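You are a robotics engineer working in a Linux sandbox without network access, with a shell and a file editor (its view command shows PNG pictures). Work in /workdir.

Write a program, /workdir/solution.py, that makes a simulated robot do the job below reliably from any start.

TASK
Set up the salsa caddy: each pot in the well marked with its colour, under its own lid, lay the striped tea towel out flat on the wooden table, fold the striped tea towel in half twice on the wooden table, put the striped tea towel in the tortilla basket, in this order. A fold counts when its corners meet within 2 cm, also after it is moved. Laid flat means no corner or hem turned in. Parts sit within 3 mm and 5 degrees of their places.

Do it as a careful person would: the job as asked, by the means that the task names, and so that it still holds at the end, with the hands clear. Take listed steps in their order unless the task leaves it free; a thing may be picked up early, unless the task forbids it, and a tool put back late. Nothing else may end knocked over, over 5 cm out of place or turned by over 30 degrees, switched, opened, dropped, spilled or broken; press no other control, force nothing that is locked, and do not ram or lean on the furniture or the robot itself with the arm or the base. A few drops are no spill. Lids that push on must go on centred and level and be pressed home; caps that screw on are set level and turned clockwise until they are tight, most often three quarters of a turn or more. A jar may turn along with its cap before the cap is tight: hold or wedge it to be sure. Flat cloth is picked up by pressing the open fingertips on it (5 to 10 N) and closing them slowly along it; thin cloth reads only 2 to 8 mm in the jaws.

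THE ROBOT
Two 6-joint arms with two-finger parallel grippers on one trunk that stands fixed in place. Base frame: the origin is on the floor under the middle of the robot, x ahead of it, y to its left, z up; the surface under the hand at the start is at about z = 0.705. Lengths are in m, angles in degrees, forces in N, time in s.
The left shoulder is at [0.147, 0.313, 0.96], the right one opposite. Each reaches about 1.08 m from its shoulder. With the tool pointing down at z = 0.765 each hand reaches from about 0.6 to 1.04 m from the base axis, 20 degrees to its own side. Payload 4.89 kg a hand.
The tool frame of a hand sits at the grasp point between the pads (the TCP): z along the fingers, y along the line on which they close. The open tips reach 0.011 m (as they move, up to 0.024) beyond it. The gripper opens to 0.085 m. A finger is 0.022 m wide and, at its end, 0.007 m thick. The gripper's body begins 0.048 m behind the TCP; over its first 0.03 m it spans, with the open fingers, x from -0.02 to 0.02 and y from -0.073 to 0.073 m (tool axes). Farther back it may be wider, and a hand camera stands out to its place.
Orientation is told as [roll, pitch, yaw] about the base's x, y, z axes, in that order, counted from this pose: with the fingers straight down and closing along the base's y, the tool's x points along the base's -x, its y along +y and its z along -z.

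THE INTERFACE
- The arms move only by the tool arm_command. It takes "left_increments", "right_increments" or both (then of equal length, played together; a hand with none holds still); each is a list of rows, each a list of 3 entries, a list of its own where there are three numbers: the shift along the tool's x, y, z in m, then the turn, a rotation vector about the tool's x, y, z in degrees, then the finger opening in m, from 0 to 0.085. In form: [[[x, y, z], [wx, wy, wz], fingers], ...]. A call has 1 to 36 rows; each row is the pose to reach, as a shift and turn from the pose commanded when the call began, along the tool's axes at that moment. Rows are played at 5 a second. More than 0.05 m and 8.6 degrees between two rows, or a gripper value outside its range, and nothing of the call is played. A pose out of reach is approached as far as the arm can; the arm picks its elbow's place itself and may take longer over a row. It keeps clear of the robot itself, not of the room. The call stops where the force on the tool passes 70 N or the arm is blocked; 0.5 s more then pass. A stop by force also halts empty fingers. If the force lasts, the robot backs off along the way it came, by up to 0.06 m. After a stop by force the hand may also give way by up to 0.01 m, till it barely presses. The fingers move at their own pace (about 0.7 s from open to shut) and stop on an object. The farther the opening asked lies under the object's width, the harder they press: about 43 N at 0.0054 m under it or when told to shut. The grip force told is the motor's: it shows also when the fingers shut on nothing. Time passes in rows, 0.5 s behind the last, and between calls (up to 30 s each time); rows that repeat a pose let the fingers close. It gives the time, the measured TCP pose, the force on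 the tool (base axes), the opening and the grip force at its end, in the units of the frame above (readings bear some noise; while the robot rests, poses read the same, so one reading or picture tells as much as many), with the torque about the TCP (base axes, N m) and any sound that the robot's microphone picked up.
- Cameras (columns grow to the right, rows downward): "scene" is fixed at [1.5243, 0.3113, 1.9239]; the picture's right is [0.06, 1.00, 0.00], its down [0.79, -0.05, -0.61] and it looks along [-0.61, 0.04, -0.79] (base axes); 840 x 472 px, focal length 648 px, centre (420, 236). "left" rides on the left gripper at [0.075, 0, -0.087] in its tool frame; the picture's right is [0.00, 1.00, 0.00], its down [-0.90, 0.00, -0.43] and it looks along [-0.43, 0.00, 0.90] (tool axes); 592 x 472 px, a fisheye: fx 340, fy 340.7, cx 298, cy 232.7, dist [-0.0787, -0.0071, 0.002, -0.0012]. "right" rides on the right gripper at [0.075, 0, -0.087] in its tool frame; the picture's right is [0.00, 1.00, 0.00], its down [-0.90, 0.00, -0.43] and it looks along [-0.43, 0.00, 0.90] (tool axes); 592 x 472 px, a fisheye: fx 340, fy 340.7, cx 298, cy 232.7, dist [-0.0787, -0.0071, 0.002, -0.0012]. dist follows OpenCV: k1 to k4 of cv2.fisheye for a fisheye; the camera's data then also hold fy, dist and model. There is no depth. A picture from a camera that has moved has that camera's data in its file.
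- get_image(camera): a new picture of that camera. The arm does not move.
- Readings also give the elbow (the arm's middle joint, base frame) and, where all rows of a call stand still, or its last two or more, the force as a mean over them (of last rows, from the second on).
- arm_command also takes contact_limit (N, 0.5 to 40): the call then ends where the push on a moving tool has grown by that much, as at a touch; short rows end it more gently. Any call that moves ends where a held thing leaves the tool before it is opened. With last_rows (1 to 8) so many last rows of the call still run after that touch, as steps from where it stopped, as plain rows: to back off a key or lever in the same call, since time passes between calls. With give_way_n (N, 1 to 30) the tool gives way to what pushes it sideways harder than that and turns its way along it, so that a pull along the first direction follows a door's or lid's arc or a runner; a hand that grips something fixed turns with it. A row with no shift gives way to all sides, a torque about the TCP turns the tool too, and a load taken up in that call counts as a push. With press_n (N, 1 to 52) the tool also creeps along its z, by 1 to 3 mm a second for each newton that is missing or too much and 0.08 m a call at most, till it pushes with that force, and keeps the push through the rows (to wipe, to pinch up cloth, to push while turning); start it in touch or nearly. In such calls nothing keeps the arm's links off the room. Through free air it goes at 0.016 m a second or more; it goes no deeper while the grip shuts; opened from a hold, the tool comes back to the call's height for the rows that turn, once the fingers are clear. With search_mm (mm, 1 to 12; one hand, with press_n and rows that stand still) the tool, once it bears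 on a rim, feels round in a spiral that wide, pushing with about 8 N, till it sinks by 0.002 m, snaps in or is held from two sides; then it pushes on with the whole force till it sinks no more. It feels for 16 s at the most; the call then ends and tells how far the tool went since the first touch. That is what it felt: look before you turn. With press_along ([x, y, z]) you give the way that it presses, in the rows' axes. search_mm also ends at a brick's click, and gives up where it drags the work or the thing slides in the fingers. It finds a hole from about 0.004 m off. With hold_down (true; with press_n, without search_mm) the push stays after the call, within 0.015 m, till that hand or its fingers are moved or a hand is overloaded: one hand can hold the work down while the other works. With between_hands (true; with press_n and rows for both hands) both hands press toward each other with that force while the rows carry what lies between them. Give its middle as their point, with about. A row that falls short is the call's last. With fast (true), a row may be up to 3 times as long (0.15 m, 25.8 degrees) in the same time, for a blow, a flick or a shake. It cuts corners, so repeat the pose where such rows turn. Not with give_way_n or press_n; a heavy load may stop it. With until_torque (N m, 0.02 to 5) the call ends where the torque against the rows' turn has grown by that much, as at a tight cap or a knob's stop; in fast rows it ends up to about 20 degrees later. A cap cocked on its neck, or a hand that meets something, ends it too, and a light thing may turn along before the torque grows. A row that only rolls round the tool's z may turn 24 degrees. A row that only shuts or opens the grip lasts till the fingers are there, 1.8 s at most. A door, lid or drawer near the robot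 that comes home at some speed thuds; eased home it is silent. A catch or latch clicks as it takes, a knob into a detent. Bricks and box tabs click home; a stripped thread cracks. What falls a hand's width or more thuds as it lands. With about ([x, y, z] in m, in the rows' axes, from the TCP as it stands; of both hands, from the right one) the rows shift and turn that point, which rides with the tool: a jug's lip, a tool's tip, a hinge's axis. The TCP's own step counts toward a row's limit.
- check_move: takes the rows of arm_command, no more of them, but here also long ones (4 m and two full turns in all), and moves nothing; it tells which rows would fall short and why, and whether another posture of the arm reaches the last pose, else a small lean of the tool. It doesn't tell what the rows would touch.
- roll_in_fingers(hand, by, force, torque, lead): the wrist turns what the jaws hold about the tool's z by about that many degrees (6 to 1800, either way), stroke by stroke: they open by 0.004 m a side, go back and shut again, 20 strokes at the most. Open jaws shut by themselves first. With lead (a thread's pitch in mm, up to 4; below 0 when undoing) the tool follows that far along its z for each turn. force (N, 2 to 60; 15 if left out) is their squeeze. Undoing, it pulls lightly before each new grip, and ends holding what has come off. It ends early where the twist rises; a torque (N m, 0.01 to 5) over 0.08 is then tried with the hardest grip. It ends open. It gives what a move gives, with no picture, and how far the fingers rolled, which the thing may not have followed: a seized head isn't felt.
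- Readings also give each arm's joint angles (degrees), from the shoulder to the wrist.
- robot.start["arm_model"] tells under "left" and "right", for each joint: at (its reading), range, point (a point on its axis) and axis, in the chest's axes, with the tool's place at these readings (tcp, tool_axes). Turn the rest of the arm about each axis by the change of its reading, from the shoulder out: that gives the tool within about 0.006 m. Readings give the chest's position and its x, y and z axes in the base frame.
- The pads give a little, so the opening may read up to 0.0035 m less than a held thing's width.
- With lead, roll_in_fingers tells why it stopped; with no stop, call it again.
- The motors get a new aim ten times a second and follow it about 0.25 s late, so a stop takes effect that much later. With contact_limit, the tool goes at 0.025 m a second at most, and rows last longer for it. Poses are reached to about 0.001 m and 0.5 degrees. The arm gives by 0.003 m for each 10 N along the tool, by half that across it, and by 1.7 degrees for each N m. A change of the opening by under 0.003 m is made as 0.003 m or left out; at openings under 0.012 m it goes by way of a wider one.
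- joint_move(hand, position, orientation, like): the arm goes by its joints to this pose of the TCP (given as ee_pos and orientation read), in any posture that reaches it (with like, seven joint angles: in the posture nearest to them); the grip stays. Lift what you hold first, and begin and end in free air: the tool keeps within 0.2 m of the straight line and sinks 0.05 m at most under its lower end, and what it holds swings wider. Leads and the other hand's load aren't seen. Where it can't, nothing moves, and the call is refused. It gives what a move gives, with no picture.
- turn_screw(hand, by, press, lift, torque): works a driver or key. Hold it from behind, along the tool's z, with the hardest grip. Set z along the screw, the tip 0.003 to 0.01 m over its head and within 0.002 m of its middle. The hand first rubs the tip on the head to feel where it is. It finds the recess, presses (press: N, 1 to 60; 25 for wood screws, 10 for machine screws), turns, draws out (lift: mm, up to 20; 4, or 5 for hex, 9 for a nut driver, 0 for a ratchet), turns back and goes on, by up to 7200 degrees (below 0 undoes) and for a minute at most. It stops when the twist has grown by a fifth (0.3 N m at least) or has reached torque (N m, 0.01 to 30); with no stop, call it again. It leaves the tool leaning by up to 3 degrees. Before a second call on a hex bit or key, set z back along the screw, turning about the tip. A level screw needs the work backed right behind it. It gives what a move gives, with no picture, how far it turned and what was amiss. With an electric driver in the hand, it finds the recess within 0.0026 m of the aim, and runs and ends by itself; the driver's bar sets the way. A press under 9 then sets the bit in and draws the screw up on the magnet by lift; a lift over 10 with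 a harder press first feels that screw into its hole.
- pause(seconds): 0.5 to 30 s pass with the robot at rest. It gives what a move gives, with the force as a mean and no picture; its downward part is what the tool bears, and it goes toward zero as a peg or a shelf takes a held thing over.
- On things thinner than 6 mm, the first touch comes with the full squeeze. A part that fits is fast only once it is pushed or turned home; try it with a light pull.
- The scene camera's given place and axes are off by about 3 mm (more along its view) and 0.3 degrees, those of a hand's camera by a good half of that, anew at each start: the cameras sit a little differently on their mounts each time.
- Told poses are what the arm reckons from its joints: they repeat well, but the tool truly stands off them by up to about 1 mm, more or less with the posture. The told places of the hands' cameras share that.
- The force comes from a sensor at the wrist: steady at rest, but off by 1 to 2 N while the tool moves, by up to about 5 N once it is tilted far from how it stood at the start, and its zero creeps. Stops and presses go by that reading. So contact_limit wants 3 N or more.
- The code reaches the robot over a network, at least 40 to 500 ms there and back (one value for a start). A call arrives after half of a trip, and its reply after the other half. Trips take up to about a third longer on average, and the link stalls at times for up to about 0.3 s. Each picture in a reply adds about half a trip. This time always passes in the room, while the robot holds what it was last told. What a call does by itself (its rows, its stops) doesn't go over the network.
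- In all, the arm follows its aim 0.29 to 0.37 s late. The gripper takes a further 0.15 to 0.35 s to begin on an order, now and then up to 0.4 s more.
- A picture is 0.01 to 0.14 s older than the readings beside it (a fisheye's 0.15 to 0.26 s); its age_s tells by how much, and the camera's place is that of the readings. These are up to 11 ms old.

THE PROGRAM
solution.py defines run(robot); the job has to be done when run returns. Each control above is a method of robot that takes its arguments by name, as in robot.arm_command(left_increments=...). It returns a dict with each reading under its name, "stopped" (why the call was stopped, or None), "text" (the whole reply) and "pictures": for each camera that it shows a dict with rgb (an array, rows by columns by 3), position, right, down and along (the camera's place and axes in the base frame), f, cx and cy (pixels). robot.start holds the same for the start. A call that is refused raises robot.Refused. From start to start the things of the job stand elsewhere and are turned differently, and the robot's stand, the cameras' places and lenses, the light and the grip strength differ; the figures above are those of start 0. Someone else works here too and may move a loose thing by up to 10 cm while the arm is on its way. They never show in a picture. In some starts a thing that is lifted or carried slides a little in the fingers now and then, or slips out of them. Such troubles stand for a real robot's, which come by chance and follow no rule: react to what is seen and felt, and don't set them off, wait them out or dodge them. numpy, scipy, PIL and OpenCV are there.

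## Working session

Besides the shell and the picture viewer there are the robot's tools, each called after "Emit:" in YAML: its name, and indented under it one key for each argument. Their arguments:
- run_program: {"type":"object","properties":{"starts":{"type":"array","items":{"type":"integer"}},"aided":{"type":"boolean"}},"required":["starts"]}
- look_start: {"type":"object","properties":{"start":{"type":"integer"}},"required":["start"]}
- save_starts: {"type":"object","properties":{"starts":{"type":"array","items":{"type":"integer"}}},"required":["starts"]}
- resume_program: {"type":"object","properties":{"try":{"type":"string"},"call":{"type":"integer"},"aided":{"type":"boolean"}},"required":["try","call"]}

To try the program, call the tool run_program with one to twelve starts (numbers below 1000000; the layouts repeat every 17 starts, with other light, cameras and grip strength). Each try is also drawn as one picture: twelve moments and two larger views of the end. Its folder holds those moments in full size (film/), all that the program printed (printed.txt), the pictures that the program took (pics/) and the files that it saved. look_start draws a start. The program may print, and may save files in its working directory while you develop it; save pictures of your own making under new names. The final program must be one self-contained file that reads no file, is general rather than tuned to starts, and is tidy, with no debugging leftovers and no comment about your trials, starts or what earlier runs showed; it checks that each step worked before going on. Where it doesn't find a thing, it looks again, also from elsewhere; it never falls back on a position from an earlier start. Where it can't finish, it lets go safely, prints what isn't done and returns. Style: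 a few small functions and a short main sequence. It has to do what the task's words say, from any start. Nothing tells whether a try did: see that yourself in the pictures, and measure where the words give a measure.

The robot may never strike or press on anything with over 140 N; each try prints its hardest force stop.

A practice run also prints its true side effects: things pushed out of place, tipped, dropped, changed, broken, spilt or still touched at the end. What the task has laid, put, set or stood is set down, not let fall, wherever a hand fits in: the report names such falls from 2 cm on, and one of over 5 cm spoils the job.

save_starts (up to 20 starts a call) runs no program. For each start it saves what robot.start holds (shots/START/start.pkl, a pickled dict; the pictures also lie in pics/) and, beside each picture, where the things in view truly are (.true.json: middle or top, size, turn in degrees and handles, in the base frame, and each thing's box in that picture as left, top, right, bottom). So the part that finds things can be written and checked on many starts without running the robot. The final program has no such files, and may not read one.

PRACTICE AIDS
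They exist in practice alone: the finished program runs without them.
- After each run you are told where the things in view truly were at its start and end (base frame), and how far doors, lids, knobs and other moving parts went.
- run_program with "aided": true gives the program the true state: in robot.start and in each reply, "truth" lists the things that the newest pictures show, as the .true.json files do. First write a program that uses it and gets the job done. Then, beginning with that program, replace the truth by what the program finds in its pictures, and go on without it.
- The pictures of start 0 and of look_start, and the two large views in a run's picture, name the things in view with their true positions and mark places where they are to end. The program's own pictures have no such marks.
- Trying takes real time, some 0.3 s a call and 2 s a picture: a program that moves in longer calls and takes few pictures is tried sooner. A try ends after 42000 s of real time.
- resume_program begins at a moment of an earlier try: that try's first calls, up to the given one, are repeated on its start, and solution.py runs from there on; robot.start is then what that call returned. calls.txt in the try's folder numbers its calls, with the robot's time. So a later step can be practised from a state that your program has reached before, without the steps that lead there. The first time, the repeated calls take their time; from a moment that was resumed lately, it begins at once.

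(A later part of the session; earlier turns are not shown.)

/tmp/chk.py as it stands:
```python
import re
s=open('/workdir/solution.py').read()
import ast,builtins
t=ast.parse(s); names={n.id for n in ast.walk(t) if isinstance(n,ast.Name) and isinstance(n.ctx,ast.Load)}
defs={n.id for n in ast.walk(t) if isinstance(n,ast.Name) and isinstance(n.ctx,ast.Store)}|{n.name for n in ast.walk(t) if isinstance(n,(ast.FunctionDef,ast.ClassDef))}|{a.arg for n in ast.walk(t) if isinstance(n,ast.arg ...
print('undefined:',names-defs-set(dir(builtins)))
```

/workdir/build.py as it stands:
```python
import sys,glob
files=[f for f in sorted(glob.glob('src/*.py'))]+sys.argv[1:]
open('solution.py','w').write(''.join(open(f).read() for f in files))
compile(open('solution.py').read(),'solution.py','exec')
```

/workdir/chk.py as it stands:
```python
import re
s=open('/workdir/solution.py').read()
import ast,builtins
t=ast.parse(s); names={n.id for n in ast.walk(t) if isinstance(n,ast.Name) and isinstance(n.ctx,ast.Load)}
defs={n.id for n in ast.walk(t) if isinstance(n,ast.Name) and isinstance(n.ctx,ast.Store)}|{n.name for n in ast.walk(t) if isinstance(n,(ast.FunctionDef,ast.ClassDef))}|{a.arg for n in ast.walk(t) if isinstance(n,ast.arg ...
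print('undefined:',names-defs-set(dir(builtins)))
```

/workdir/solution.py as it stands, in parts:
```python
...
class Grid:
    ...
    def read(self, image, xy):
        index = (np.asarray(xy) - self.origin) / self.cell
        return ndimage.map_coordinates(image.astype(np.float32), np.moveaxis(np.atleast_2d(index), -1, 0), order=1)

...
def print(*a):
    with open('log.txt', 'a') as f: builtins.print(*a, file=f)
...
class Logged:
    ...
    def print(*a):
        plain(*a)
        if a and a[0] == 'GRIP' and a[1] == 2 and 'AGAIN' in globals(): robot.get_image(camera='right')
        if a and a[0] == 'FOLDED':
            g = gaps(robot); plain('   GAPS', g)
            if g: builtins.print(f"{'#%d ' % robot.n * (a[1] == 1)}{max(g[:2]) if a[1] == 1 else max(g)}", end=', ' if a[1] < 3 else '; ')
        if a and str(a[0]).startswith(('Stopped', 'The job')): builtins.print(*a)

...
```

Emit:
run_program:
  starts: [212,213,214,215,216,217,218,219,220,221]
  aided: true

```text
start 212: the program ran to its end; ended at 251 s after 111 calls; force stops 0; side effects: taco towel is still touched; picture: runs/099_start212/film.png
truly, at the start (base frame, m): salsa pot middle [0.685, 0.623, 0.738], turned 18.0 degrees; salsa lid middle [0.602, 0.464, 0.728], turned 112.0 degrees; salsa pot middle [0.713, 0.458, 0.738], turned -118.0 degrees; salsa lid middle [0.589, 0.666, 0.728], turned -90.0 degrees; salsa pot middle [0.696, 0.7, 0.738], turned 4.0 degrees; salsa lid middle [0.589, 0.58, 0.728], turned -90.0 degrees; striped tea towel middle [0.604, 0.187, 0.729], its own corners [[0.586, 0.158, 0.706], [0.581, 0.313, 0.706], [0.641, 0.274, 0.706], [0.611, 0.032, 0.706]], 20% lying open; wooden table top [0.686, -0.087, 0.705], turned 0.0 degrees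; tortilla basket top [0.802, 0.242, 0.709], turned -81.0 degrees; coffee mill crank middle [0.69, -0.287, 0.903], turned to 0.0 degrees (shut 0.0, open 360.0); salsa caddy middle [0.467, 0.57, 0.717], turned -90.0 degrees; coffee mill middle [0.69, -0.22, 0.788], turned -90.0 degrees; coffee mill drawer middle [0.668, -0.22, 0.737], slid to 0.0 (shut 0.0, open 0.075); teal gym shorts middle [0.47, -0.233, 0.74], its own corners (two of the hem, then the upper outer ends) [[0.519, -0.244, 0.706], [0.514, -0.127, 0.706], [0.403, -0.114, 0.71], [0.38, -0.262, 0.707]], the middle of its top edge [0.449, -0.156, 0.706], 18% lying open; coffee pad middle [0.8, -0.125, 0.723], turned 0.0 degrees; salsa pot board middle [0.637, 0.58, 0.709], turned -90.0 degrees
truly, at the end (base frame, m): salsa pot middle [0.685, 0.623, 0.738], turned 18.0 degrees; salsa lid middle [0.602, 0.464, 0.728], turned 112.0 degrees; salsa pot middle [0.713, 0.458, 0.738], turned -118.0 degrees; salsa lid middle [0.589, 0.666, 0.728], turned -90.0 degrees; salsa pot middle [0.696, 0.7, 0.738], turned 4.0 degrees; salsa lid middle [0.589, 0.58, 0.728], turned -90.0 degrees; striped tea towel middle [0.454, 0.14, 0.71], its own corners [[0.382, 0.034, 0.707], [0.395, 0.036, 0.707], [0.372, 0.042, 0.712], [0.381, 0.032, 0.709]], 25% lying open; wooden table top [0.686, -0.087, 0.705], turned 0.0 degrees; tortilla basket top [0.828, 0.239, 0.709], turned -90.0 degrees; teal gym shorts middle [0.47, -0.233, 0.74], its own corners (two of the hem, then the upper outer ends) [[0.519, -0.244, 0.706], [0.514, -0.127, 0.706], [0.403, -0.114, 0.71], [0.38, -0.262, 0.707]], the middle of its top edge [0.449, -0.156, 0.706], 18% lying open; coffee mill drawer middle [0.668, -0.22, 0.737], slid to 0.0 (shut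 0.0, open 0.075); tortilla basket middle [0.828, 0.239, 0.725], turned -90.0 degrees; coffee mill middle [0.69, -0.22, 0.788], turned -90.0 degrees; coffee pad middle [0.8, -0.125, 0.723], turned 0.0 degrees; coffee pad middle [0.8, -0.125, 0.711], turned 0.0 degrees; salsa caddy middle [0.467, 0.57, 0.717], turned -90.0 degrees
truly, parts that move: coffee mill crank turns from 0 (shut) to 360 (open) degrees: 0 at the start, 0 to 0 on the way, 0 at the end; coffee mill drawer slides from 0 (shut) to 75 (open) mm: 0 at the start, 0 to 0 on the way, 0 at the end
| #74 u0.8 1.0 [433, 433, 301, 318, 531, 534] TIME UP at 111

start 213: the program ran to its end; ended at 260 s after 105 calls; force stops 0; side effects: none; picture: runs/099_start213/film.png
truly, at the start (base frame, m): salsa pot middle [0.786, 0.537, 0.738], turned -91.0 degrees; salsa lid middle [0.669, 0.428, 0.728], turned 15.0 degrees; salsa pot middle [0.794, 0.42, 0.738], turned -109.0 degrees; salsa lid middle [0.68, 0.649, 0.728], turned -58.0 degrees; salsa pot middle [0.776, 0.634, 0.738], turned -45.0 degrees; salsa lid middle [0.69, 0.538, 0.728], turned -91.0 degrees; striped tea towel middle [0.68, 0.192, 0.728], its own corners [[0.654, 0.154, 0.706], [0.657, 0.307, 0.706], [0.726, 0.266, 0.706], [0.72, 0.028, 0.706]], 23% lying open; wooden table top [0.786, -0.136, 0.705], turned 0.0 degrees; tortilla basket top [0.886, 0.213, 0.709], turned -87.0 degrees; salsa caddy middle [0.567, 0.52, 0.717], turned -90.0 degrees; teal gym shorts middle [0.57, -0.283, 0.74], its own corners (two of the hem, then the upper outer ends) [[0.619, -0.294, 0.706], [0.614, -0.177, 0.706], [0.503, -0.164, 0.71], [0.48, -0.312, 0.707]], the middle of its top edge [0.549, -0.206, 0.706], 18% lying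 open; coffee mill crank middle [0.79, -0.337, 0.903], turned to 0.0 degrees (shut 0.0, open 360.0)
truly, at the end (base frame, m): salsa pot middle [0.786, 0.537, 0.738], turned -91.0 degrees; salsa lid middle [0.669, 0.428, 0.728], turned 15.0 degrees; salsa pot middle [0.794, 0.42, 0.738], turned -109.0 degrees; salsa lid middle [0.68, 0.649, 0.728], turned -58.0 degrees; salsa pot middle [0.776, 0.634, 0.738], turned -45.0 degrees; salsa lid middle [0.69, 0.538, 0.728], turned -91.0 degrees; striped tea towel middle [0.578, 0.124, 0.707], its own corners [[0.476, -0.034, 0.707], [0.478, -0.028, 0.719], [0.476, 0.276, 0.708], [0.474, 0.281, 0.706]], 50% lying open; wooden table top [0.786, -0.136, 0.705], turned 0.0 degrees; tortilla basket top [0.919, 0.213, 0.709], turned -90.0 degrees; tortilla basket middle [0.919, 0.213, 0.725], turned -90.0 degrees; coffee pad middle [0.9, -0.175, 0.723], turned 0.0 degrees; coffee pad middle [0.9, -0.175, 0.711], turned 0.0 degrees; coffee mill drawer middle [0.768, -0.27, 0.737], slid to 0.0 (shut 0.0, open 0.075); coffee mill middle [0.79, -0.27, 0.788], turned -90.0 degrees; salsa pot board middle [0.738, 0.537, 0.709], turned -91.0 degrees; teal gym shorts middle [0.57, -0.283, 0.74], its own corners (two of the hem, then the upper outer ends) [[0.619, -0.294, 0.706], [0.614, -0.177, 0.706], [0.503, -0.164, 0.71], [0.48, -0.312, 0.707]], the middle of its top edge [0.549, -0.206, 0.706], 18% lying open
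truly, parts that move: coffee mill crank turns from 0 (shut) to 360 (open) degrees: 0 at the start, 0 to 0 on the way, 0 at the end; coffee mill drawer slides from 0 (shut) to 75 (open) mm: 0 at the start, 0 to 0 on the way, 0 at the end
| #95 u1.2 0.97 [429, 423, 307, 277, 513, 519] TIME UP at 105

start 214: the program ran to its end; ended at 246 s after 118 calls; force stops 0; side effects: taco towel is still touched; picture: runs/099_start214/film.png
truly, at the start (base frame, m): salsa pot middle [0.84, 0.526, 0.738], turned -90.0 degrees; salsa lid middle [0.757, 0.396, 0.727], turned 8.0 degrees; salsa pot middle [0.877, 0.407, 0.738], turned -101.0 degrees; salsa lid middle [0.749, 0.641, 0.728], turned -177.0 degrees; salsa pot middle [0.84, 0.612, 0.738], turned -90.0 degrees; salsa lid middle [0.742, 0.552, 0.728], turned 23.0 degrees; striped tea towel middle [0.686, 0.158, 0.734], its own corners [[0.671, 0.12, 0.706], [0.642, 0.256, 0.706], [0.699, 0.236, 0.706], [0.69, 0.01, 0.706]], 21% lying open; wooden table top [0.836, -0.136, 0.705], turned 0.0 degrees; tortilla basket top [0.941, 0.186, 0.709], turned -94.0 degrees; salsa caddy middle [0.617, 0.52, 0.717], turned -90.0 degrees; salsa pot board middle [0.792, 0.526, 0.709], turned -90.0 degrees; teal gym shorts middle [0.62, -0.283, 0.74], its own corners (two of the hem, then the upper outer ends) [[0.669, -0.294, 0.706], [0.664, -0.177, 0.706], [0.553, -0.164, 0.71], [0.53, -0.312, 0.707]], the middle of its top edge [0.599, -0.206, 0.706], 18% lying open; coffee mill crank middle [0.84, -0.337, 0.903], turned to 0.0 degrees (shut 0.0, open 360.0); coffee mill drawer middle [0.818, -0.27, 0.737], slid to 0.0 (shut 0.0, open 0.075); coffee mill middle [0.84, -0.27, 0.788], turned -90.0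 degrees
truly, at the end (base frame, m): salsa pot middle [0.84, 0.526, 0.738], turned -90.0 degrees; salsa lid middle [0.757, 0.396, 0.727], turned 8.0 degrees; salsa pot middle [0.877, 0.407, 0.738], turned -101.0 degrees; salsa lid middle [0.749, 0.641, 0.728], turned -177.0 degrees; salsa pot middle [0.84, 0.612, 0.738], turned -90.0 degrees; salsa lid middle [0.742, 0.552, 0.728], turned 23.0 degrees; striped tea towel middle [0.632, 0.12, 0.708], its own corners [[0.525, -0.032, 0.707], [0.522, -0.009, 0.708], [0.524, 0.248, 0.707], [0.529, 0.276, 0.709]], 49% lying open; wooden table top [0.836, -0.136, 0.705], turned 0.0 degrees; tortilla basket top [0.975, 0.183, 0.709], turned -90.0 degrees; tortilla basket middle [0.975, 0.183, 0.725], turned -90.0 degrees; coffee pad middle [0.95, -0.175, 0.723], turned 0.0 degrees; coffee pad middle [0.95, -0.175, 0.711], turned 0.0 degrees; coffee mill drawer middle [0.818, -0.27, 0.737], slid to 0.0 (shut 0.0, open 0.075); salsa caddy middle [0.617, 0.52, 0.717], turned -90.0 degrees; coffee mill middle [0.84, -0.27, 0.788], turned -90.0 degrees; teal gym shorts middle [0.62, -0.283, 0.74], its own corners (two of the hem, then the upper outer ends) [[0.669, -0.294, 0.706], [0.664, -0.177, 0.706], [0.553, -0.164, 0.71], [0.53, -0.312, 0.707]], the middle of its top edge [0.599, -0.206, 0.706], 18% lying open
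truly, parts that move: coffee mill crank turns from 0 (shut) to 360 (open) degrees: 0 at the start, 0 to 0 on the way, 0 at the end; coffee mill drawer slides from 0 (shut) to 75 (open) mm: 0 at the start, 0 to 0 on the way, 0 at the end
| #90 u1.1 0.98 [432, 427, 307, 306, 524, 531] TIME UP at 118

start 215: the program ran to its end; ended at 250 s after 99 calls; force stops 0; side effects: taco towel is still touched; picture: runs/099_start215/film.png
truly, at the start (base frame, m): salsa pot middle [0.735, 0.58, 0.738], turned -90.0 degrees; salsa lid middle [0.624, 0.459, 0.728], turned -40.0 degrees; salsa pot middle [0.766, 0.445, 0.735], turned 34.0 degrees; salsa lid middle [0.621, 0.712, 0.726], turned -20.0 degrees; salsa pot middle [0.726, 0.699, 0.738], turned -149.0 degrees; salsa lid middle [0.639, 0.58, 0.728], turned -90.0 degrees; striped tea towel middle [0.569, 0.256, 0.729], its own corners [[0.554, 0.218, 0.706], [0.563, 0.37, 0.706], [0.601, 0.304, 0.706], [0.604, 0.1, 0.706]], 22% lying open; wooden table top [0.736, -0.087, 0.705], turned 0.0 degrees; tortilla basket top [0.876, 0.24, 0.709], turned -90.0 degrees; teal gym shorts middle [0.52, -0.233, 0.74], its own corners (two of the hem, then the upper outer ends) [[0.569, -0.244, 0.706], [0.564, -0.127, 0.706], [0.453, -0.114, 0.71], [0.43, -0.262, 0.707]], the middle of its top edge [0.499, -0.156, 0.706], 18% lying open; salsa caddy middle [0.517, 0.57, 0.717], turned -90.0 degrees; coffee mill crank middle [0.74, -0.287, 0.903], turned to 0.0 degrees (shut 0.0, open 360.0); coffee mill middle [0.74, -0.22, 0.788], turned -90.0 degrees; coffee mill drawer middle [0.718, -0.22, 0.737], slid to 0.0 (shut 0.0, open 0.075); coffee pad middle [0.85, -0.125, 0.723], turned 0.0 degrees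; salsa pot board middle [0.687, 0.58, 0.709], turned -90.0 degrees
truly, at the end (base frame, m): salsa pot middle [0.735, 0.58, 0.738], turned -90.0 degrees; salsa lid middle [0.624, 0.459, 0.728], turned -40.0 degrees; salsa pot middle [0.766, 0.445, 0.735], turned 34.0 degrees; salsa lid middle [0.621, 0.712, 0.726], turned -20.0 degrees; salsa pot middle [0.726, 0.699, 0.738], turned -149.0 degrees; salsa lid middle [0.639, 0.58, 0.728], turned -90.0 degrees; striped tea towel middle [0.335, 0.215, 0.781], its own corners [[0.336, 0.239, 0.66], [0.404, 0.254, 0.706], [0.36, 0.213, 0.671], [0.335, 0.232, 0.658]], 10% lying open; wooden table top [0.736, -0.087, 0.705], turned 0.0 degrees; tortilla basket top [0.876, 0.24, 0.709], turned -90.0 degrees; teal gym shorts middle [0.52, -0.233, 0.74], its own corners (two of the hem, then the upper outer ends) [[0.569, -0.244, 0.706], [0.564, -0.126, 0.706], [0.453, -0.114, 0.71], [0.43, -0.262, 0.707]], the middle of its top edge [0.499, -0.156, 0.706], 18% lying open; salsa caddy middle [0.517, 0.57, 0.717], turned -90.0 degrees
truly, parts that move: coffee mill crank turns from 0 (shut) to 360 (open) degrees: 0 at the start, 0 to 0 on the way, 0 at the end; coffee mill drawer slides from 0 (shut) to 75 (open) mm: 0 at the start, 0 to 0 on the way, 0 at the end
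| #63 u0.9 0.98 [430, 427, 300, 312, 526, 527] TIME UP at 99

start 216: the program ran to its end; ended at 264 s after 124 calls; force stops 0; side effects: taco towel is still touched; picture: runs/099_start216/film.png
truly, at the start (base frame, m): salsa pot middle [0.785, 0.615, 0.738], turned 134.0 degrees; salsa lid middle [0.668, 0.45, 0.726], turned 179.0 degrees; salsa pot middle [0.78, 0.519, 0.738], turned -5.0 degrees; salsa lid middle [0.689, 0.666, 0.728], turned -90.0 degrees; salsa pot middle [0.793, 0.7, 0.738], turned -11.0 degrees; salsa lid middle [0.689, 0.58, 0.728], turned -90.0 degrees; striped tea towel middle [0.6, 0.228, 0.731], its own corners [[0.593, 0.192, 0.706], [0.56, 0.331, 0.706], [0.618, 0.31, 0.706], [0.618, 0.078, 0.706]], 19% lying open; wooden table top [0.786, -0.087, 0.705], turned 0.0 degrees; tortilla basket top [0.889, 0.25, 0.709], turned -84.0 degrees; salsa caddy middle [0.567, 0.57, 0.717], turned -90.0 degrees; salsa pot board middle [0.737, 0.58, 0.709], turned -90.0 degrees; teal gym shorts middle [0.57, -0.233, 0.74], its own corners (two of the hem, then the upper outer ends) [[0.619, -0.244, 0.706], [0.614, -0.127, 0.706], [0.503, -0.114, 0.71], [0.48, -0.262, 0.707]], the middle of its top edge [0.549, -0.156, 0.706], 18% lying open; coffee mill crank middle [0.79, -0.287, 0.903], turned to 0.0 degrees (shut 0.0, open 360.0); coffee mill middle [0.79, -0.22, 0.788], turned -90.0 degrees; coffee mill drawer middle [0.768, -0.22, 0.737], slid to 0.0 (shut 0.0, open 0.075)
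truly, at the end (base frame, m): salsa pot middle [0.785, 0.615, 0.738], turned 134.0 degrees; salsa lid middle [0.668, 0.45, 0.726], turned 179.0 degrees; salsa pot middle [0.78, 0.519, 0.738], turned -5.0 degrees; salsa lid middle [0.689, 0.666, 0.728], turned -90.0 degrees; salsa pot middle [0.793, 0.7, 0.738], turned -11.0 degrees; salsa lid middle [0.689, 0.58, 0.728], turned -90.0 degrees; striped tea towel middle [0.555, 0.141, 0.71], its own corners [[0.496, 0.038, 0.706], [0.484, 0.055, 0.713], [0.511, 0.034, 0.709], [0.497, 0.037, 0.707]], 25% lying open; wooden table top [0.786, -0.087, 0.705], turned 0.0 degrees; tortilla basket top [0.922, 0.25, 0.709], turned -90.0 degrees; teal gym shorts middle [0.57, -0.233, 0.74], its own corners (two of the hem, then the upper outer ends) [[0.619, -0.244, 0.706], [0.613, -0.126, 0.706], [0.503, -0.114, 0.71], [0.48, -0.262, 0.707]], the middle of its top edge [0.549, -0.156, 0.706], 18% lying open; salsa caddy middle [0.567, 0.57, 0.717], turned -90.0 degrees; coffee mill drawer middle [0.768, -0.22, 0.737], slid to 0.0 (shut 0.0, open 0.075); coffee mill middle [0.79, -0.22, 0.788], turned -90.0 degrees; coffee pad middle [0.9, -0.125, 0.723], turned 0.0 degrees; coffee pad middle [0.9, -0.125, 0.711], turned 0.0 degrees; salsa pot board middle [0.737, 0.58, 0.709], turned -90.0 degrees
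truly, parts that move: coffee mill crank turns from 0 (shut) to 360 (open) degrees: 0 at the start, 0 to 0 on the way, 0 at the end; coffee mill drawer slides from 0 (shut) to 75 (open) mm: 0 at the start, 0 to 0 on the way, 0 at the end
| #71 u0.7 0.99 [435, 430, 298, 313, 530, 529] TIME UP at 124

start 217: the program ran to its end; ended at 234 s after 105 calls; force stops 0; side effects: taco towel is still touched; picture: runs/099_start217/film.png
truly, at the start (base frame, m): salsa pot middle [0.835, 0.58, 0.738], turned -90.0 degrees; salsa lid middle [0.714, 0.475, 0.728], turned 2.0 degrees; salsa pot middle [0.825, 0.442, 0.735], turned -44.0 degrees; salsa lid middle [0.739, 0.666, 0.728], turned -90.0 degrees; salsa pot middle [0.819, 0.721, 0.734], turned -65.0 degrees; salsa lid middle [0.739, 0.58, 0.728], turned -90.0 degrees; striped tea towel middle [0.678, 0.178, 0.731], its own corners [[0.668, 0.144, 0.706], [0.683, 0.3, 0.706], [0.707, 0.261, 0.723], [0.707, 0.021, 0.706]], 21% lying open; wooden table top [0.836, -0.087, 0.705], turned 0.0 degrees; tortilla basket top [0.938, 0.233, 0.709], turned -98.0 degrees; teal gym shorts middle [0.62, -0.233, 0.74], its own corners (two of the hem, then the upper outer ends) [[0.669, -0.244, 0.706], [0.664, -0.127, 0.706], [0.553, -0.114, 0.71], [0.53, -0.262, 0.707]], the middle of its top edge [0.599, -0.156, 0.706], 18% lying open; coffee mill crank middle [0.84, -0.287, 0.903], turned to 0.0 degrees (shut 0.0, open 360.0); coffee mill drawer middle [0.818, -0.22, 0.737], slid to 0.0 (shut 0.0, open 0.075); coffee mill middle [0.84, -0.22, 0.788], turned -90.0 degrees
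truly, at the end (base frame, m): salsa pot middle [0.835, 0.58, 0.738], turned -90.0 degrees; salsa lid middle [0.714, 0.475, 0.728], turned 2.0 degrees; salsa pot middle [0.825, 0.442, 0.735], turned -44.0 degrees; salsa lid middle [0.739, 0.666, 0.728], turned -90.0 degrees; salsa pot middle [0.819, 0.721, 0.734], turned -65.0 degrees; salsa lid middle [0.739, 0.58, 0.728], turned -90.0 degrees; striped tea towel middle [0.556, 0.312, 1.054], its own corners [[0.58, 0.269, 1.072], [0.504, 0.35, 0.823], [0.578, 0.322, 0.876], [0.597, 0.288, 1.177]], 14% lying open; wooden table top [0.836, -0.087, 0.705], turned 0.0 degrees; tortilla basket top [0.974, 0.232, 0.709], turned -90.0 degrees; salsa caddy middle [0.617, 0.57, 0.717], turned -90.0 degrees; salsa pot board middle [0.787, 0.58, 0.709], turned -90.0 degrees
truly, parts that move: coffee mill crank turns from 0 (shut) to 360 (open) degrees: 0 at the start, 0 to 0 on the way, 0 at the end; coffee mill drawer slides from 0 (shut) to 75 (open) mm: 0 at the start, 0 to 0 on the way, 0 at the end
TIME UP at 105

start 218: the program ran to its end; ended at 298 s after 140 calls; force stops 0; side effects: none; picture: runs/099_start218/film.png
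truly, at the start (base frame, m): salsa pot middle [0.785, 0.63, 0.738], turned -90.0 degrees; salsa lid middle [0.689, 0.544, 0.728], turned -90.0 degrees; salsa pot middle [0.764, 0.553, 0.738], turned 26.0 degrees; salsa lid middle [0.718, 0.761, 0.726], turned -48.0 degrees; salsa pot middle [0.803, 0.765, 0.735], turned -173.0 degrees; salsa lid middle [0.689, 0.63, 0.728], turned -90.0 degrees; striped tea towel middle [0.624, 0.237, 0.73], its own corners [[0.64, 0.226, 0.706], [0.582, 0.36, 0.706], [0.641, 0.321, 0.706], [0.636, 0.078, 0.706]], 22% lying open; wooden table top [0.786, -0.036, 0.705], turned 0.0 degrees; tortilla basket top [0.924, 0.313, 0.709], turned -102.0 degrees; salsa caddy middle [0.567, 0.62, 0.717], turned -90.0 degrees; teal gym shorts middle [0.57, -0.183, 0.74], its own corners (two of the hem, then the upper outer ends) [[0.619, -0.194, 0.706], [0.614, -0.077, 0.706], [0.503, -0.064, 0.71], [0.48, -0.212, 0.707]], the middle of its top edge [0.549, -0.106, 0.706], 18% lying open; coffee mill crank middle [0.79, -0.237, 0.903], turned to 0.0 degrees (shut 0.0, open 360.0); coffee mill middle [0.79, -0.17, 0.788], turned -90.0 degrees; coffee mill drawer middle [0.768, -0.17, 0.737], slid to 0.0 (shut 0.0, open 0.075); salsa pot board middle [0.737, 0.63, 0.709], turned -90.0 degrees
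truly, at the end (base frame, m): salsa pot middle [0.785, 0.63, 0.738], turned -90.0 degrees; salsa lid middle [0.689, 0.544, 0.728], turned -90.0 degrees; salsa pot middle [0.764, 0.553, 0.738], turned 26.0 degrees; salsa lid middle [0.718, 0.761, 0.726], turned -48.0 degrees; salsa pot middle [0.803, 0.765, 0.735], turned -173.0 degrees; salsa lid middle [0.689, 0.63, 0.728], turned -90.0 degrees; striped tea towel middle [0.935, 0.316, 0.712], its own corners [[0.854, 0.215, 0.712], [0.857, 0.219, 0.71], [0.865, 0.214, 0.718], [0.852, 0.214, 0.714]], 27% lying open; wooden table top [0.786, -0.036, 0.705], turned 0.0 degrees; tortilla basket top [0.923, 0.314, 0.709], turned -90.0 degrees; coffee mill crank middle [0.79, -0.237, 0.903], turned to 0.0 degrees (shut 0.0, open 360.0); tortilla basket middle [0.923, 0.314, 0.725], turned -90.0 degrees; teal gym shorts middle [0.57, -0.183, 0.74], its own corners (two of the hem, then the upper outer ends) [[0.619, -0.194, 0.706], [0.613, -0.076, 0.706], [0.502, -0.064, 0.71], [0.48, -0.212, 0.707]], the middle of its top edge [0.549, -0.106, 0.706], 18% lying open; coffee mill middle [0.79, -0.17, 0.788], turned -90.0 degrees; coffee mill drawer middle [0.768, -0.17, 0.737], slid to 0.0 (shut 0.0, open 0.075); mug middle [0.744, -0.331, 0.751], turned 150.0 degrees
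truly, parts that move: coffee mill crank turns from 0 (shut) to 360 (open) degrees: 0 at the start, 0 to 0 on the way, 0 at the end; coffee mill drawer slides from 0 (shut) to 75 (open) mm: 0 at the start, 0 to 0 on the way, 0 at the end
| #58 u0.8 0.97 [437, 425, 308, 310, 525, 536] T13=10/9 B12=13/12

start 219: the program ran to its end; ended at 265 s after 110 calls; force stops 0; side effects: taco towel is still touched; picture: runs/099_start219/film.png
truly, at the start (base frame, m): salsa pot middle [0.775, 0.627, 0.738], turned -92.0 degrees; salsa lid middle [0.676, 0.545, 0.728], turned -92.0 degrees; salsa pot middle [0.769, 0.525, 0.738], turned 1.0 degrees; salsa lid middle [0.665, 0.745, 0.728], turned -157.0 degrees; salsa pot middle [0.799, 0.768, 0.734], turned -102.0 degrees; salsa lid middle [0.706, 0.624, 0.728], turned -178.0 degrees; striped tea towel middle [0.653, 0.241, 0.73], its own corners [[0.636, 0.21, 0.706], [0.612, 0.354, 0.706], [0.7, 0.315, 0.706], [0.67, 0.085, 0.706]], 21% lying open; wooden table top [0.786, -0.036, 0.705], turned 0.0 degrees; tortilla basket top [0.89, 0.309, 0.709], turned -78.0 degrees; salsa caddy middle [0.567, 0.62, 0.717], turned -90.0 degrees; teal gym shorts middle [0.57, -0.183, 0.74], its own corners (two of the hem, then the upper outer ends) [[0.619, -0.194, 0.706], [0.614, -0.077, 0.706], [0.503, -0.064, 0.71], [0.48, -0.212, 0.707]], the middle of its top edge [0.549, -0.106, 0.706], 18% lying open; coffee mill crank middle [0.79, -0.237, 0.903], turned to 0.0 degrees (shut 0.0, open 360.0); coffee mill middle [0.79, -0.17, 0.788], turned -90.0 degrees; coffee mill drawer middle [0.768, -0.17, 0.737], slid to 0.0 (shut 0.0, open 0.075)
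truly, at the end (base frame, m): salsa pot middle [0.775, 0.627, 0.738], turned -92.0 degrees; salsa lid middle [0.676, 0.545, 0.728], turned -92.0 degrees; salsa pot middle [0.769, 0.525, 0.738], turned 1.0 degrees; salsa lid middle [0.665, 0.745, 0.728], turned -157.0 degrees; salsa pot middle [0.799, 0.768, 0.734], turned -102.0 degrees; salsa lid middle [0.706, 0.624, 0.728], turned -178.0 degrees; striped tea towel middle [0.56, 0.315, 0.721], its own corners [[0.567, 0.21, 0.706], [0.568, 0.259, 0.706], [0.525, 0.241, 0.71], [0.556, 0.195, 0.709]], 18% lying open; wooden table top [0.786, -0.036, 0.705], turned 0.0 degrees; tortilla basket top [0.923, 0.312, 0.709], turned -90.0 degrees; salsa caddy middle [0.567, 0.62, 0.717], turned -90.0 degrees; salsa pot board middle [0.727, 0.629, 0.709], turned -92.0 degrees; coffee mill crank middle [0.79, -0.237, 0.903], turned to 0.0 degrees (shut 0.0, open 360.0); tortilla basket middle [0.923, 0.312, 0.725], turned -90.0 degrees; teal gym shorts middle [0.57, -0.183, 0.74], its own corners (two of the hem, then the upper outer ends) [[0.619, -0.194, 0.706], [0.614, -0.076, 0.706], [0.503, -0.064, 0.71], [0.48, -0.212, 0.707]], the middle of its top edge [0.549, -0.106, 0.706], 18% lying open; coffee mill middle [0.79, -0.17, 0.788], turned -90.0 degrees; coffee mill drawer middle [0.768, -0.17, 0.737], slid to 0.0 (shut 0.0, open 0.075)
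truly, parts that move: coffee mill crank turns from 0 (shut) to 360 (open) degrees: 0 at the start, 0 to 0 on the way, 0 at the end; coffee mill drawer slides from 0 (shut) to 75 (open) mm: 0 at the start, 0 to 0 on the way, 0 at the end
| #72 u0.8 0.99 [425, 429, 310, 308, 523, 531] TIME UP at 110

start 220: the program ran to its end; ended at 242 s after 101 calls; force stops 0; side effects: taco towel is still touched; picture: runs/099_start220/film.png
truly, at the start (base frame, m): salsa pot middle [0.737, 0.487, 0.738], turned -91.0 degrees; salsa lid middle [0.64, 0.403, 0.728], turned -91.0 degrees; salsa pot middle [0.743, 0.392, 0.738], turned -41.0 degrees; salsa lid middle [0.642, 0.575, 0.728], turned -91.0 degrees; salsa pot middle [0.752, 0.628, 0.734], turned -118.0 degrees; salsa lid middle [0.641, 0.489, 0.728], turned -91.0 degrees; striped tea towel middle [0.587, 0.211, 0.731], its own corners [[0.574, 0.172, 0.706], [0.567, 0.314, 0.706], [0.615, 0.276, 0.706], [0.62, 0.043, 0.706]], 21% lying open; wooden table top [0.736, -0.136, 0.705], turned 0.0 degrees; tortilla basket top [0.872, 0.19, 0.709], turned -90.0 degrees; salsa caddy middle [0.517, 0.52, 0.717], turned -90.0 degrees; salsa pot board middle [0.689, 0.488, 0.709], turned -91.0 degrees; coffee mill crank middle [0.74, -0.337, 0.903], turned to 0.0 degrees (shut 0.0, open 360.0); teal gym shorts middle [0.52, -0.283, 0.74], its own corners (two of the hem, then the upper outer ends) [[0.569, -0.294, 0.706], [0.564, -0.177, 0.706], [0.453, -0.164, 0.71], [0.43, -0.312, 0.707]], the middle of its top edge [0.499, -0.206, 0.706], 18% lying open; coffee mill middle [0.74, -0.27, 0.788], turned -90.0 degrees; coffee mill drawer middle [0.718, -0.27, 0.737], slid to 0.0 (shut 0.0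, open 0.075)
truly, at the end (base frame, m): salsa pot middle [0.737, 0.487, 0.738], turned -91.0 degrees; salsa lid middle [0.64, 0.403, 0.728], turned -91.0 degrees; salsa pot middle [0.743, 0.392, 0.738], turned -41.0 degrees; salsa lid middle [0.642, 0.575, 0.728], turned -91.0 degrees; salsa pot middle [0.752, 0.628, 0.734], turned -118.0 degrees; salsa lid middle [0.641, 0.489, 0.728], turned -91.0 degrees; striped tea towel middle [0.531, 0.122, 0.708], its own corners [[0.425, -0.032, 0.707], [0.421, -0.004, 0.71], [0.42, 0.254, 0.707], [0.427, 0.27, 0.706]], 50% lying open; wooden table top [0.736, -0.136, 0.705], turned 0.0 degrees; tortilla basket top [0.872, 0.19, 0.709], turned -90.0 degrees; tortilla basket middle [0.872, 0.19, 0.725], turned -90.0 degrees; coffee pad middle [0.85, -0.175, 0.723], turned 0.0 degrees; coffee pad middle [0.85, -0.175, 0.711], turned 0.0 degrees; salsa pot board middle [0.689, 0.488, 0.709], turned -91.0 degrees; salsa caddy middle [0.517, 0.52, 0.717], turned -90.0 degrees; coffee mill drawer middle [0.718, -0.27, 0.737], slid to 0.0 (shut 0.0, open 0.075); coffee mill middle [0.74, -0.27, 0.788], turned -90.0 degrees
truly, parts that move: coffee mill crank turns from 0 (shut) to 360 (open) degrees: 0 at the start, 0 to 0 on the way, 0 at the end; coffee mill drawer slides from 0 (shut) to 75 (open) mm: 0 at the start, 0 to 0 on the way, 0 at the end
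| #77 u1.2 0.97 [434, 429, 295, 309, 532, 520] TIME UP at 101

start 221: the program ran to its end; ended at 243 s after 94 calls; force stops 0; side effects: taco towel is still touched; picture: runs/099_start221/film.png
truly, at the start (base frame, m): salsa pot middle [0.709, 0.655, 0.738], turned 2.0 degrees; salsa lid middle [0.626, 0.592, 0.728], turned -94.0 degrees; salsa pot middle [0.727, 0.568, 0.738], turned 96.0 degrees; salsa lid middle [0.638, 0.796, 0.728], turned -56.0 degrees; salsa pot middle [0.729, 0.808, 0.735], turned -21.0 degrees; salsa lid middle [0.632, 0.678, 0.728], turned -94.0 degrees; striped tea towel middle [0.561, 0.314, 0.73], its own corners [[0.536, 0.28, 0.706], [0.52, 0.426, 0.706], [0.589, 0.386, 0.706], [0.626, 0.153, 0.706]], 23% lying open; wooden table top [0.736, 0.014, 0.705], turned 0.0 degrees; tortilla basket top [0.87, 0.339, 0.709], turned -99.0 degrees; salsa caddy middle [0.517, 0.67, 0.717], turned -90.0 degrees; teal gym shorts middle [0.52, -0.133, 0.74], its own corners (two of the hem, then the upper outer ends) [[0.569, -0.144, 0.706], [0.564, -0.027, 0.706], [0.453, -0.014, 0.71], [0.43, -0.162, 0.707]], the middle of its top edge [0.499, -0.056, 0.706], 18% lying open; coffee mill crank middle [0.74, -0.187, 0.903], turned to 0.0 degrees (shut 0.0, open 360.0); coffee mill drawer middle [0.718, -0.12, 0.737], slid to 0.0 (shut 0.0, open 0.075); coffee mill middle [0.74, -0.12, 0.788], turned -90.0 degrees
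truly, at the end (base frame, m): salsa pot middle [0.709, 0.655, 0.738], turned 2.0 degrees; salsa lid middle [0.626, 0.592, 0.728], turned -94.0 degrees; salsa pot middle [0.727, 0.568, 0.738], turned 96.0 degrees; salsa lid middle [0.638, 0.796, 0.728], turned -56.0 degrees; salsa pot middle [0.729, 0.808, 0.735], turned -21.0 degrees; salsa lid middle [0.632, 0.678, 0.728], turned -94.0 degrees; striped tea towel middle [0.585, 0.393, 0.759], its own corners [[0.43, 0.234, 0.722], [0.605, 0.391, 0.717], [0.672, 0.502, 0.916], [0.565, 0.35, 0.706]], 35% lying open; wooden table top [0.736, 0.014, 0.705], turned 0.0 degrees; tortilla basket top [0.878, 0.338, 0.709], turned -90.0 degrees; coffee mill crank middle [0.74, -0.187, 0.903], turned to 0.0 degrees (shut 0.0, open 360.0); salsa pot board middle [0.68, 0.675, 0.709], turned -94.0 degrees; salsa caddy middle [0.517, 0.67, 0.717], turned -90.0 degrees; teal gym shorts middle [0.522, -0.131, 0.74], its own corners (two of the hem, then the upper outer ends) [[0.569, -0.144, 0.706], [0.572, -0.007, 0.706], [0.454, -0.013, 0.708], [0.43, -0.162, 0.707]], the middle of its top edge [0.499, -0.056, 0.706], 19% lying open; tortilla basket middle [0.878, 0.338, 0.725], turned -90.0 degrees; coffee mill middle [0.74, -0.12, 0.788], turned -90.0 degrees; coffee mill drawer middle [0.718, -0.12, 0.737], slid to 0.0 (shut 0.0, open 0.075)
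truly, parts that move: coffee mill crank turns from 0 (shut) to 360 (open) degrees: 0 at the start, 0 to 0 on the way, 0 at the end; coffee mill drawer slides from 0 (shut) to 75 (open) mm: 0 at the start, 0 to 0 on the way, 0 at the end
TIME UP at 94
```

```bash
cd /workdir && python3 build.py && cmp solution.py dev/final_v3.py && echo restored && python3 chk.py; for s in 213 214 220; do echo "== $s"; grep -E "LOOK|>>|TOWEL" runs/099_start$s/log.txt | tail -12 | cut -c1-170; done
```

```text
restored
undefined: set()
== 213
LOOK [1.0, 1.71]
   TOWEL [[0.455,-0.097,0.707],[0.457,0.332,0.717],[0.734,0.334,0.706],[0.762,-0.088,0.706]] open 0.97 top 0.719
LOOK [1.0, 1.19]
>> | #95 u1.2 0.97 [429, 423, 307, 277, 513, 519]
   TOWEL [[0.455,-0.097,0.707],[0.458,0.332,0.717],[0.734,0.334,0.706],[0.762,-0.088,0.706]] open 0.97 top 0.719
   TOWEL [[0.453,-0.084,0.706],[0.454,0.319,0.717],[0.743,0.323,0.706],[0.766,-0.074,0.706]] open 0.93 top 0.724
   TOWEL [[0.453,-0.081,0.707],[0.452,0.314,0.717],[0.745,0.32,0.707],[0.766,-0.07,0.706]] open 0.91 top 0.729
   TOWEL [[0.454,-0.079,0.707],[0.452,0.309,0.717],[0.744,0.318,0.708],[0.767,-0.067,0.706]] open 0.89 top 0.751
   TOWEL [[0.389,-0.032,0.577],[0.366,-0.023,0.577],[0.392,0.27,0.581],[0.398,0.278,0.577]] open 0.07 top 0.791
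   TOWEL [[0.476,-0.034,0.707],[0.478,-0.028,0.719],[0.476,0.276,0.708],[0.474,0.281,0.706]] open 0.49 top 0.728
   TOWEL [[0.476,-0.034,0.707],[0.478,-0.028,0.719],[0.476,0.276,0.708],[0.474,0.281,0.706]] open 0.5 top 0.722
   TOWEL [[0.476,-0.034,0.707],[0.478,-0.028,0.719],[0.476,0.276,0.708],[0.474,0.281,0.706]] open 0.5 top 0.719
== 214
   TOWEL [[0.499,-0.084,0.706],[0.5,0.313,0.706],[0.812,0.313,0.706],[0.817,-0.082,0.706]] open 0.94 top 0.727
   TOWEL [[0.5,-0.082,0.706],[0.501,0.308,0.706],[0.81,0.307,0.706],[0.816,-0.082,0.706]] open 0.91 top 0.751
   TOWEL [[0.44,-0.037,0.573],[0.435,-0.036,0.575],[0.431,0.272,0.576],[0.431,0.278,0.575]] open 0.07 top 0.79
   TOWEL [[0.527,-0.036,0.706],[0.529,-0.038,0.707],[0.53,0.272,0.709],[0.531,0.28,0.708]] open 0.48 top 0.727
   TOWEL [[0.527,-0.036,0.706],[0.529,-0.038,0.707],[0.53,0.272,0.709],[0.531,0.28,0.708]] open 0.49 top 0.724
   TOWEL [[0.527,-0.036,0.706],[0.529,-0.038,0.707],[0.531,0.272,0.709],[0.531,0.28,0.708]] open 0.5 top 0.717
   TOWEL [[0.524,-0.03,0.706],[0.523,-0.028,0.708],[0.525,0.263,0.708],[0.528,0.275,0.709]] open 0.48 top 0.721
   TOWEL [[0.524,-0.03,0.707],[0.52,-0.021,0.708],[0.522,0.258,0.707],[0.528,0.275,0.709]] open 0.48 top 0.722
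   TOWEL [[0.524,-0.029,0.708],[0.519,-0.008,0.707],[0.522,0.247,0.707],[0.528,0.275,0.709]] open 0.48 top 0.731
   TOWEL [[0.524,-0.029,0.708],[0.521,-0.005,0.708],[0.523,0.246,0.707],[0.528,0.275,0.709]] open 0.48 top 0.731
   TOWEL [[0.524,-0.029,0.707],[0.521,-0.005,0.708],[0.523,0.246,0.707],[0.528,0.275,0.709]] open 0.48 top 0.729
   TOWEL [[0.525,-0.032,0.707],[0.522,-0.009,0.708],[0.524,0.248,0.707],[0.529,0.276,0.709]] open 0.49 top 0.729
== 220
LOOK [0.98, 1.18]
>> | #77 u1.2 0.97 [434, 429, 295, 309, 532, 520]
   TOWEL [[0.425,-0.099,0.709],[0.405,0.307,0.709],[0.72,0.325,0.706],[0.736,-0.076,0.706]] open 0.93 top 0.728
   TOWEL [[0.424,-0.095,0.709],[0.404,0.303,0.709],[0.719,0.323,0.706],[0.735,-0.072,0.706]] open 0.92 top 0.728
   TOWEL [[0.426,-0.092,0.709],[0.405,0.301,0.709],[0.718,0.318,0.706],[0.734,-0.069,0.706]] open 0.9 top 0.752
   TOWEL [[0.339,-0.036,0.574],[0.328,-0.032,0.574],[0.335,0.281,0.575],[0.335,0.273,0.576]] open 0.08 top 0.791
   TOWEL [[0.43,-0.039,0.707],[0.429,-0.033,0.711],[0.43,0.282,0.707],[0.43,0.275,0.706]] open 0.49 top 0.729
   TOWEL [[0.43,-0.039,0.707],[0.428,-0.033,0.712],[0.43,0.282,0.707],[0.43,0.275,0.706]] open 0.51 top 0.725
   TOWEL [[0.43,-0.039,0.707],[0.428,-0.033,0.712],[0.43,0.282,0.707],[0.43,0.275,0.706]] open 0.52 top 0.714
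   TOWEL [[0.425,-0.032,0.707],[0.422,-0.021,0.711],[0.424,0.271,0.708],[0.427,0.27,0.706]] open 0.5 top 0.721
   TOWEL [[0.425,-0.032,0.707],[0.419,-0.016,0.711],[0.421,0.265,0.707],[0.427,0.27,0.706]] open 0.49 top 0.723
   TOWEL [[0.425,-0.032,0.707],[0.421,-0.004,0.71],[0.42,0.254,0.707],[0.427,0.27,0.706]] open 0.5 top 0.733
```

```bash
cd /workdir && cp dev/final_v1.py solution.py && cmp solution.py dev/final_v1.py && python3 -c "
import ast; s=open('solution.py').read(); ast.parse(s)
import importlib.util as u; p=u.spec_from_file_location('s','solution.py'); m=u.module_from_spec(p); p.loader.exec_module(m); print('imports ok, run:', callable(m.run), '| lines', s.count(chr(10)))"
grep -nE "^(import|from) " solution.py; echo "-- file access / debugging leftovers:"; grep -nE "\bopen\(|truth|pickle|imwrite|np\.(load|save)|Logged|TimeUp|builtins" solution.py || echo none
```

```text
imports ok, run: True | lines 1323
2:import time
3:from collections import Counter, namedtuple
4:from copy import copy
5:from itertools import permutations, product
7:import cv2
8:import numpy as np
9:from scipy import ndimage
10:from scipy.optimize import least_squares
11:from scipy.spatial.transform import Rotation
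-- file access / debugging leftovers:
none
```

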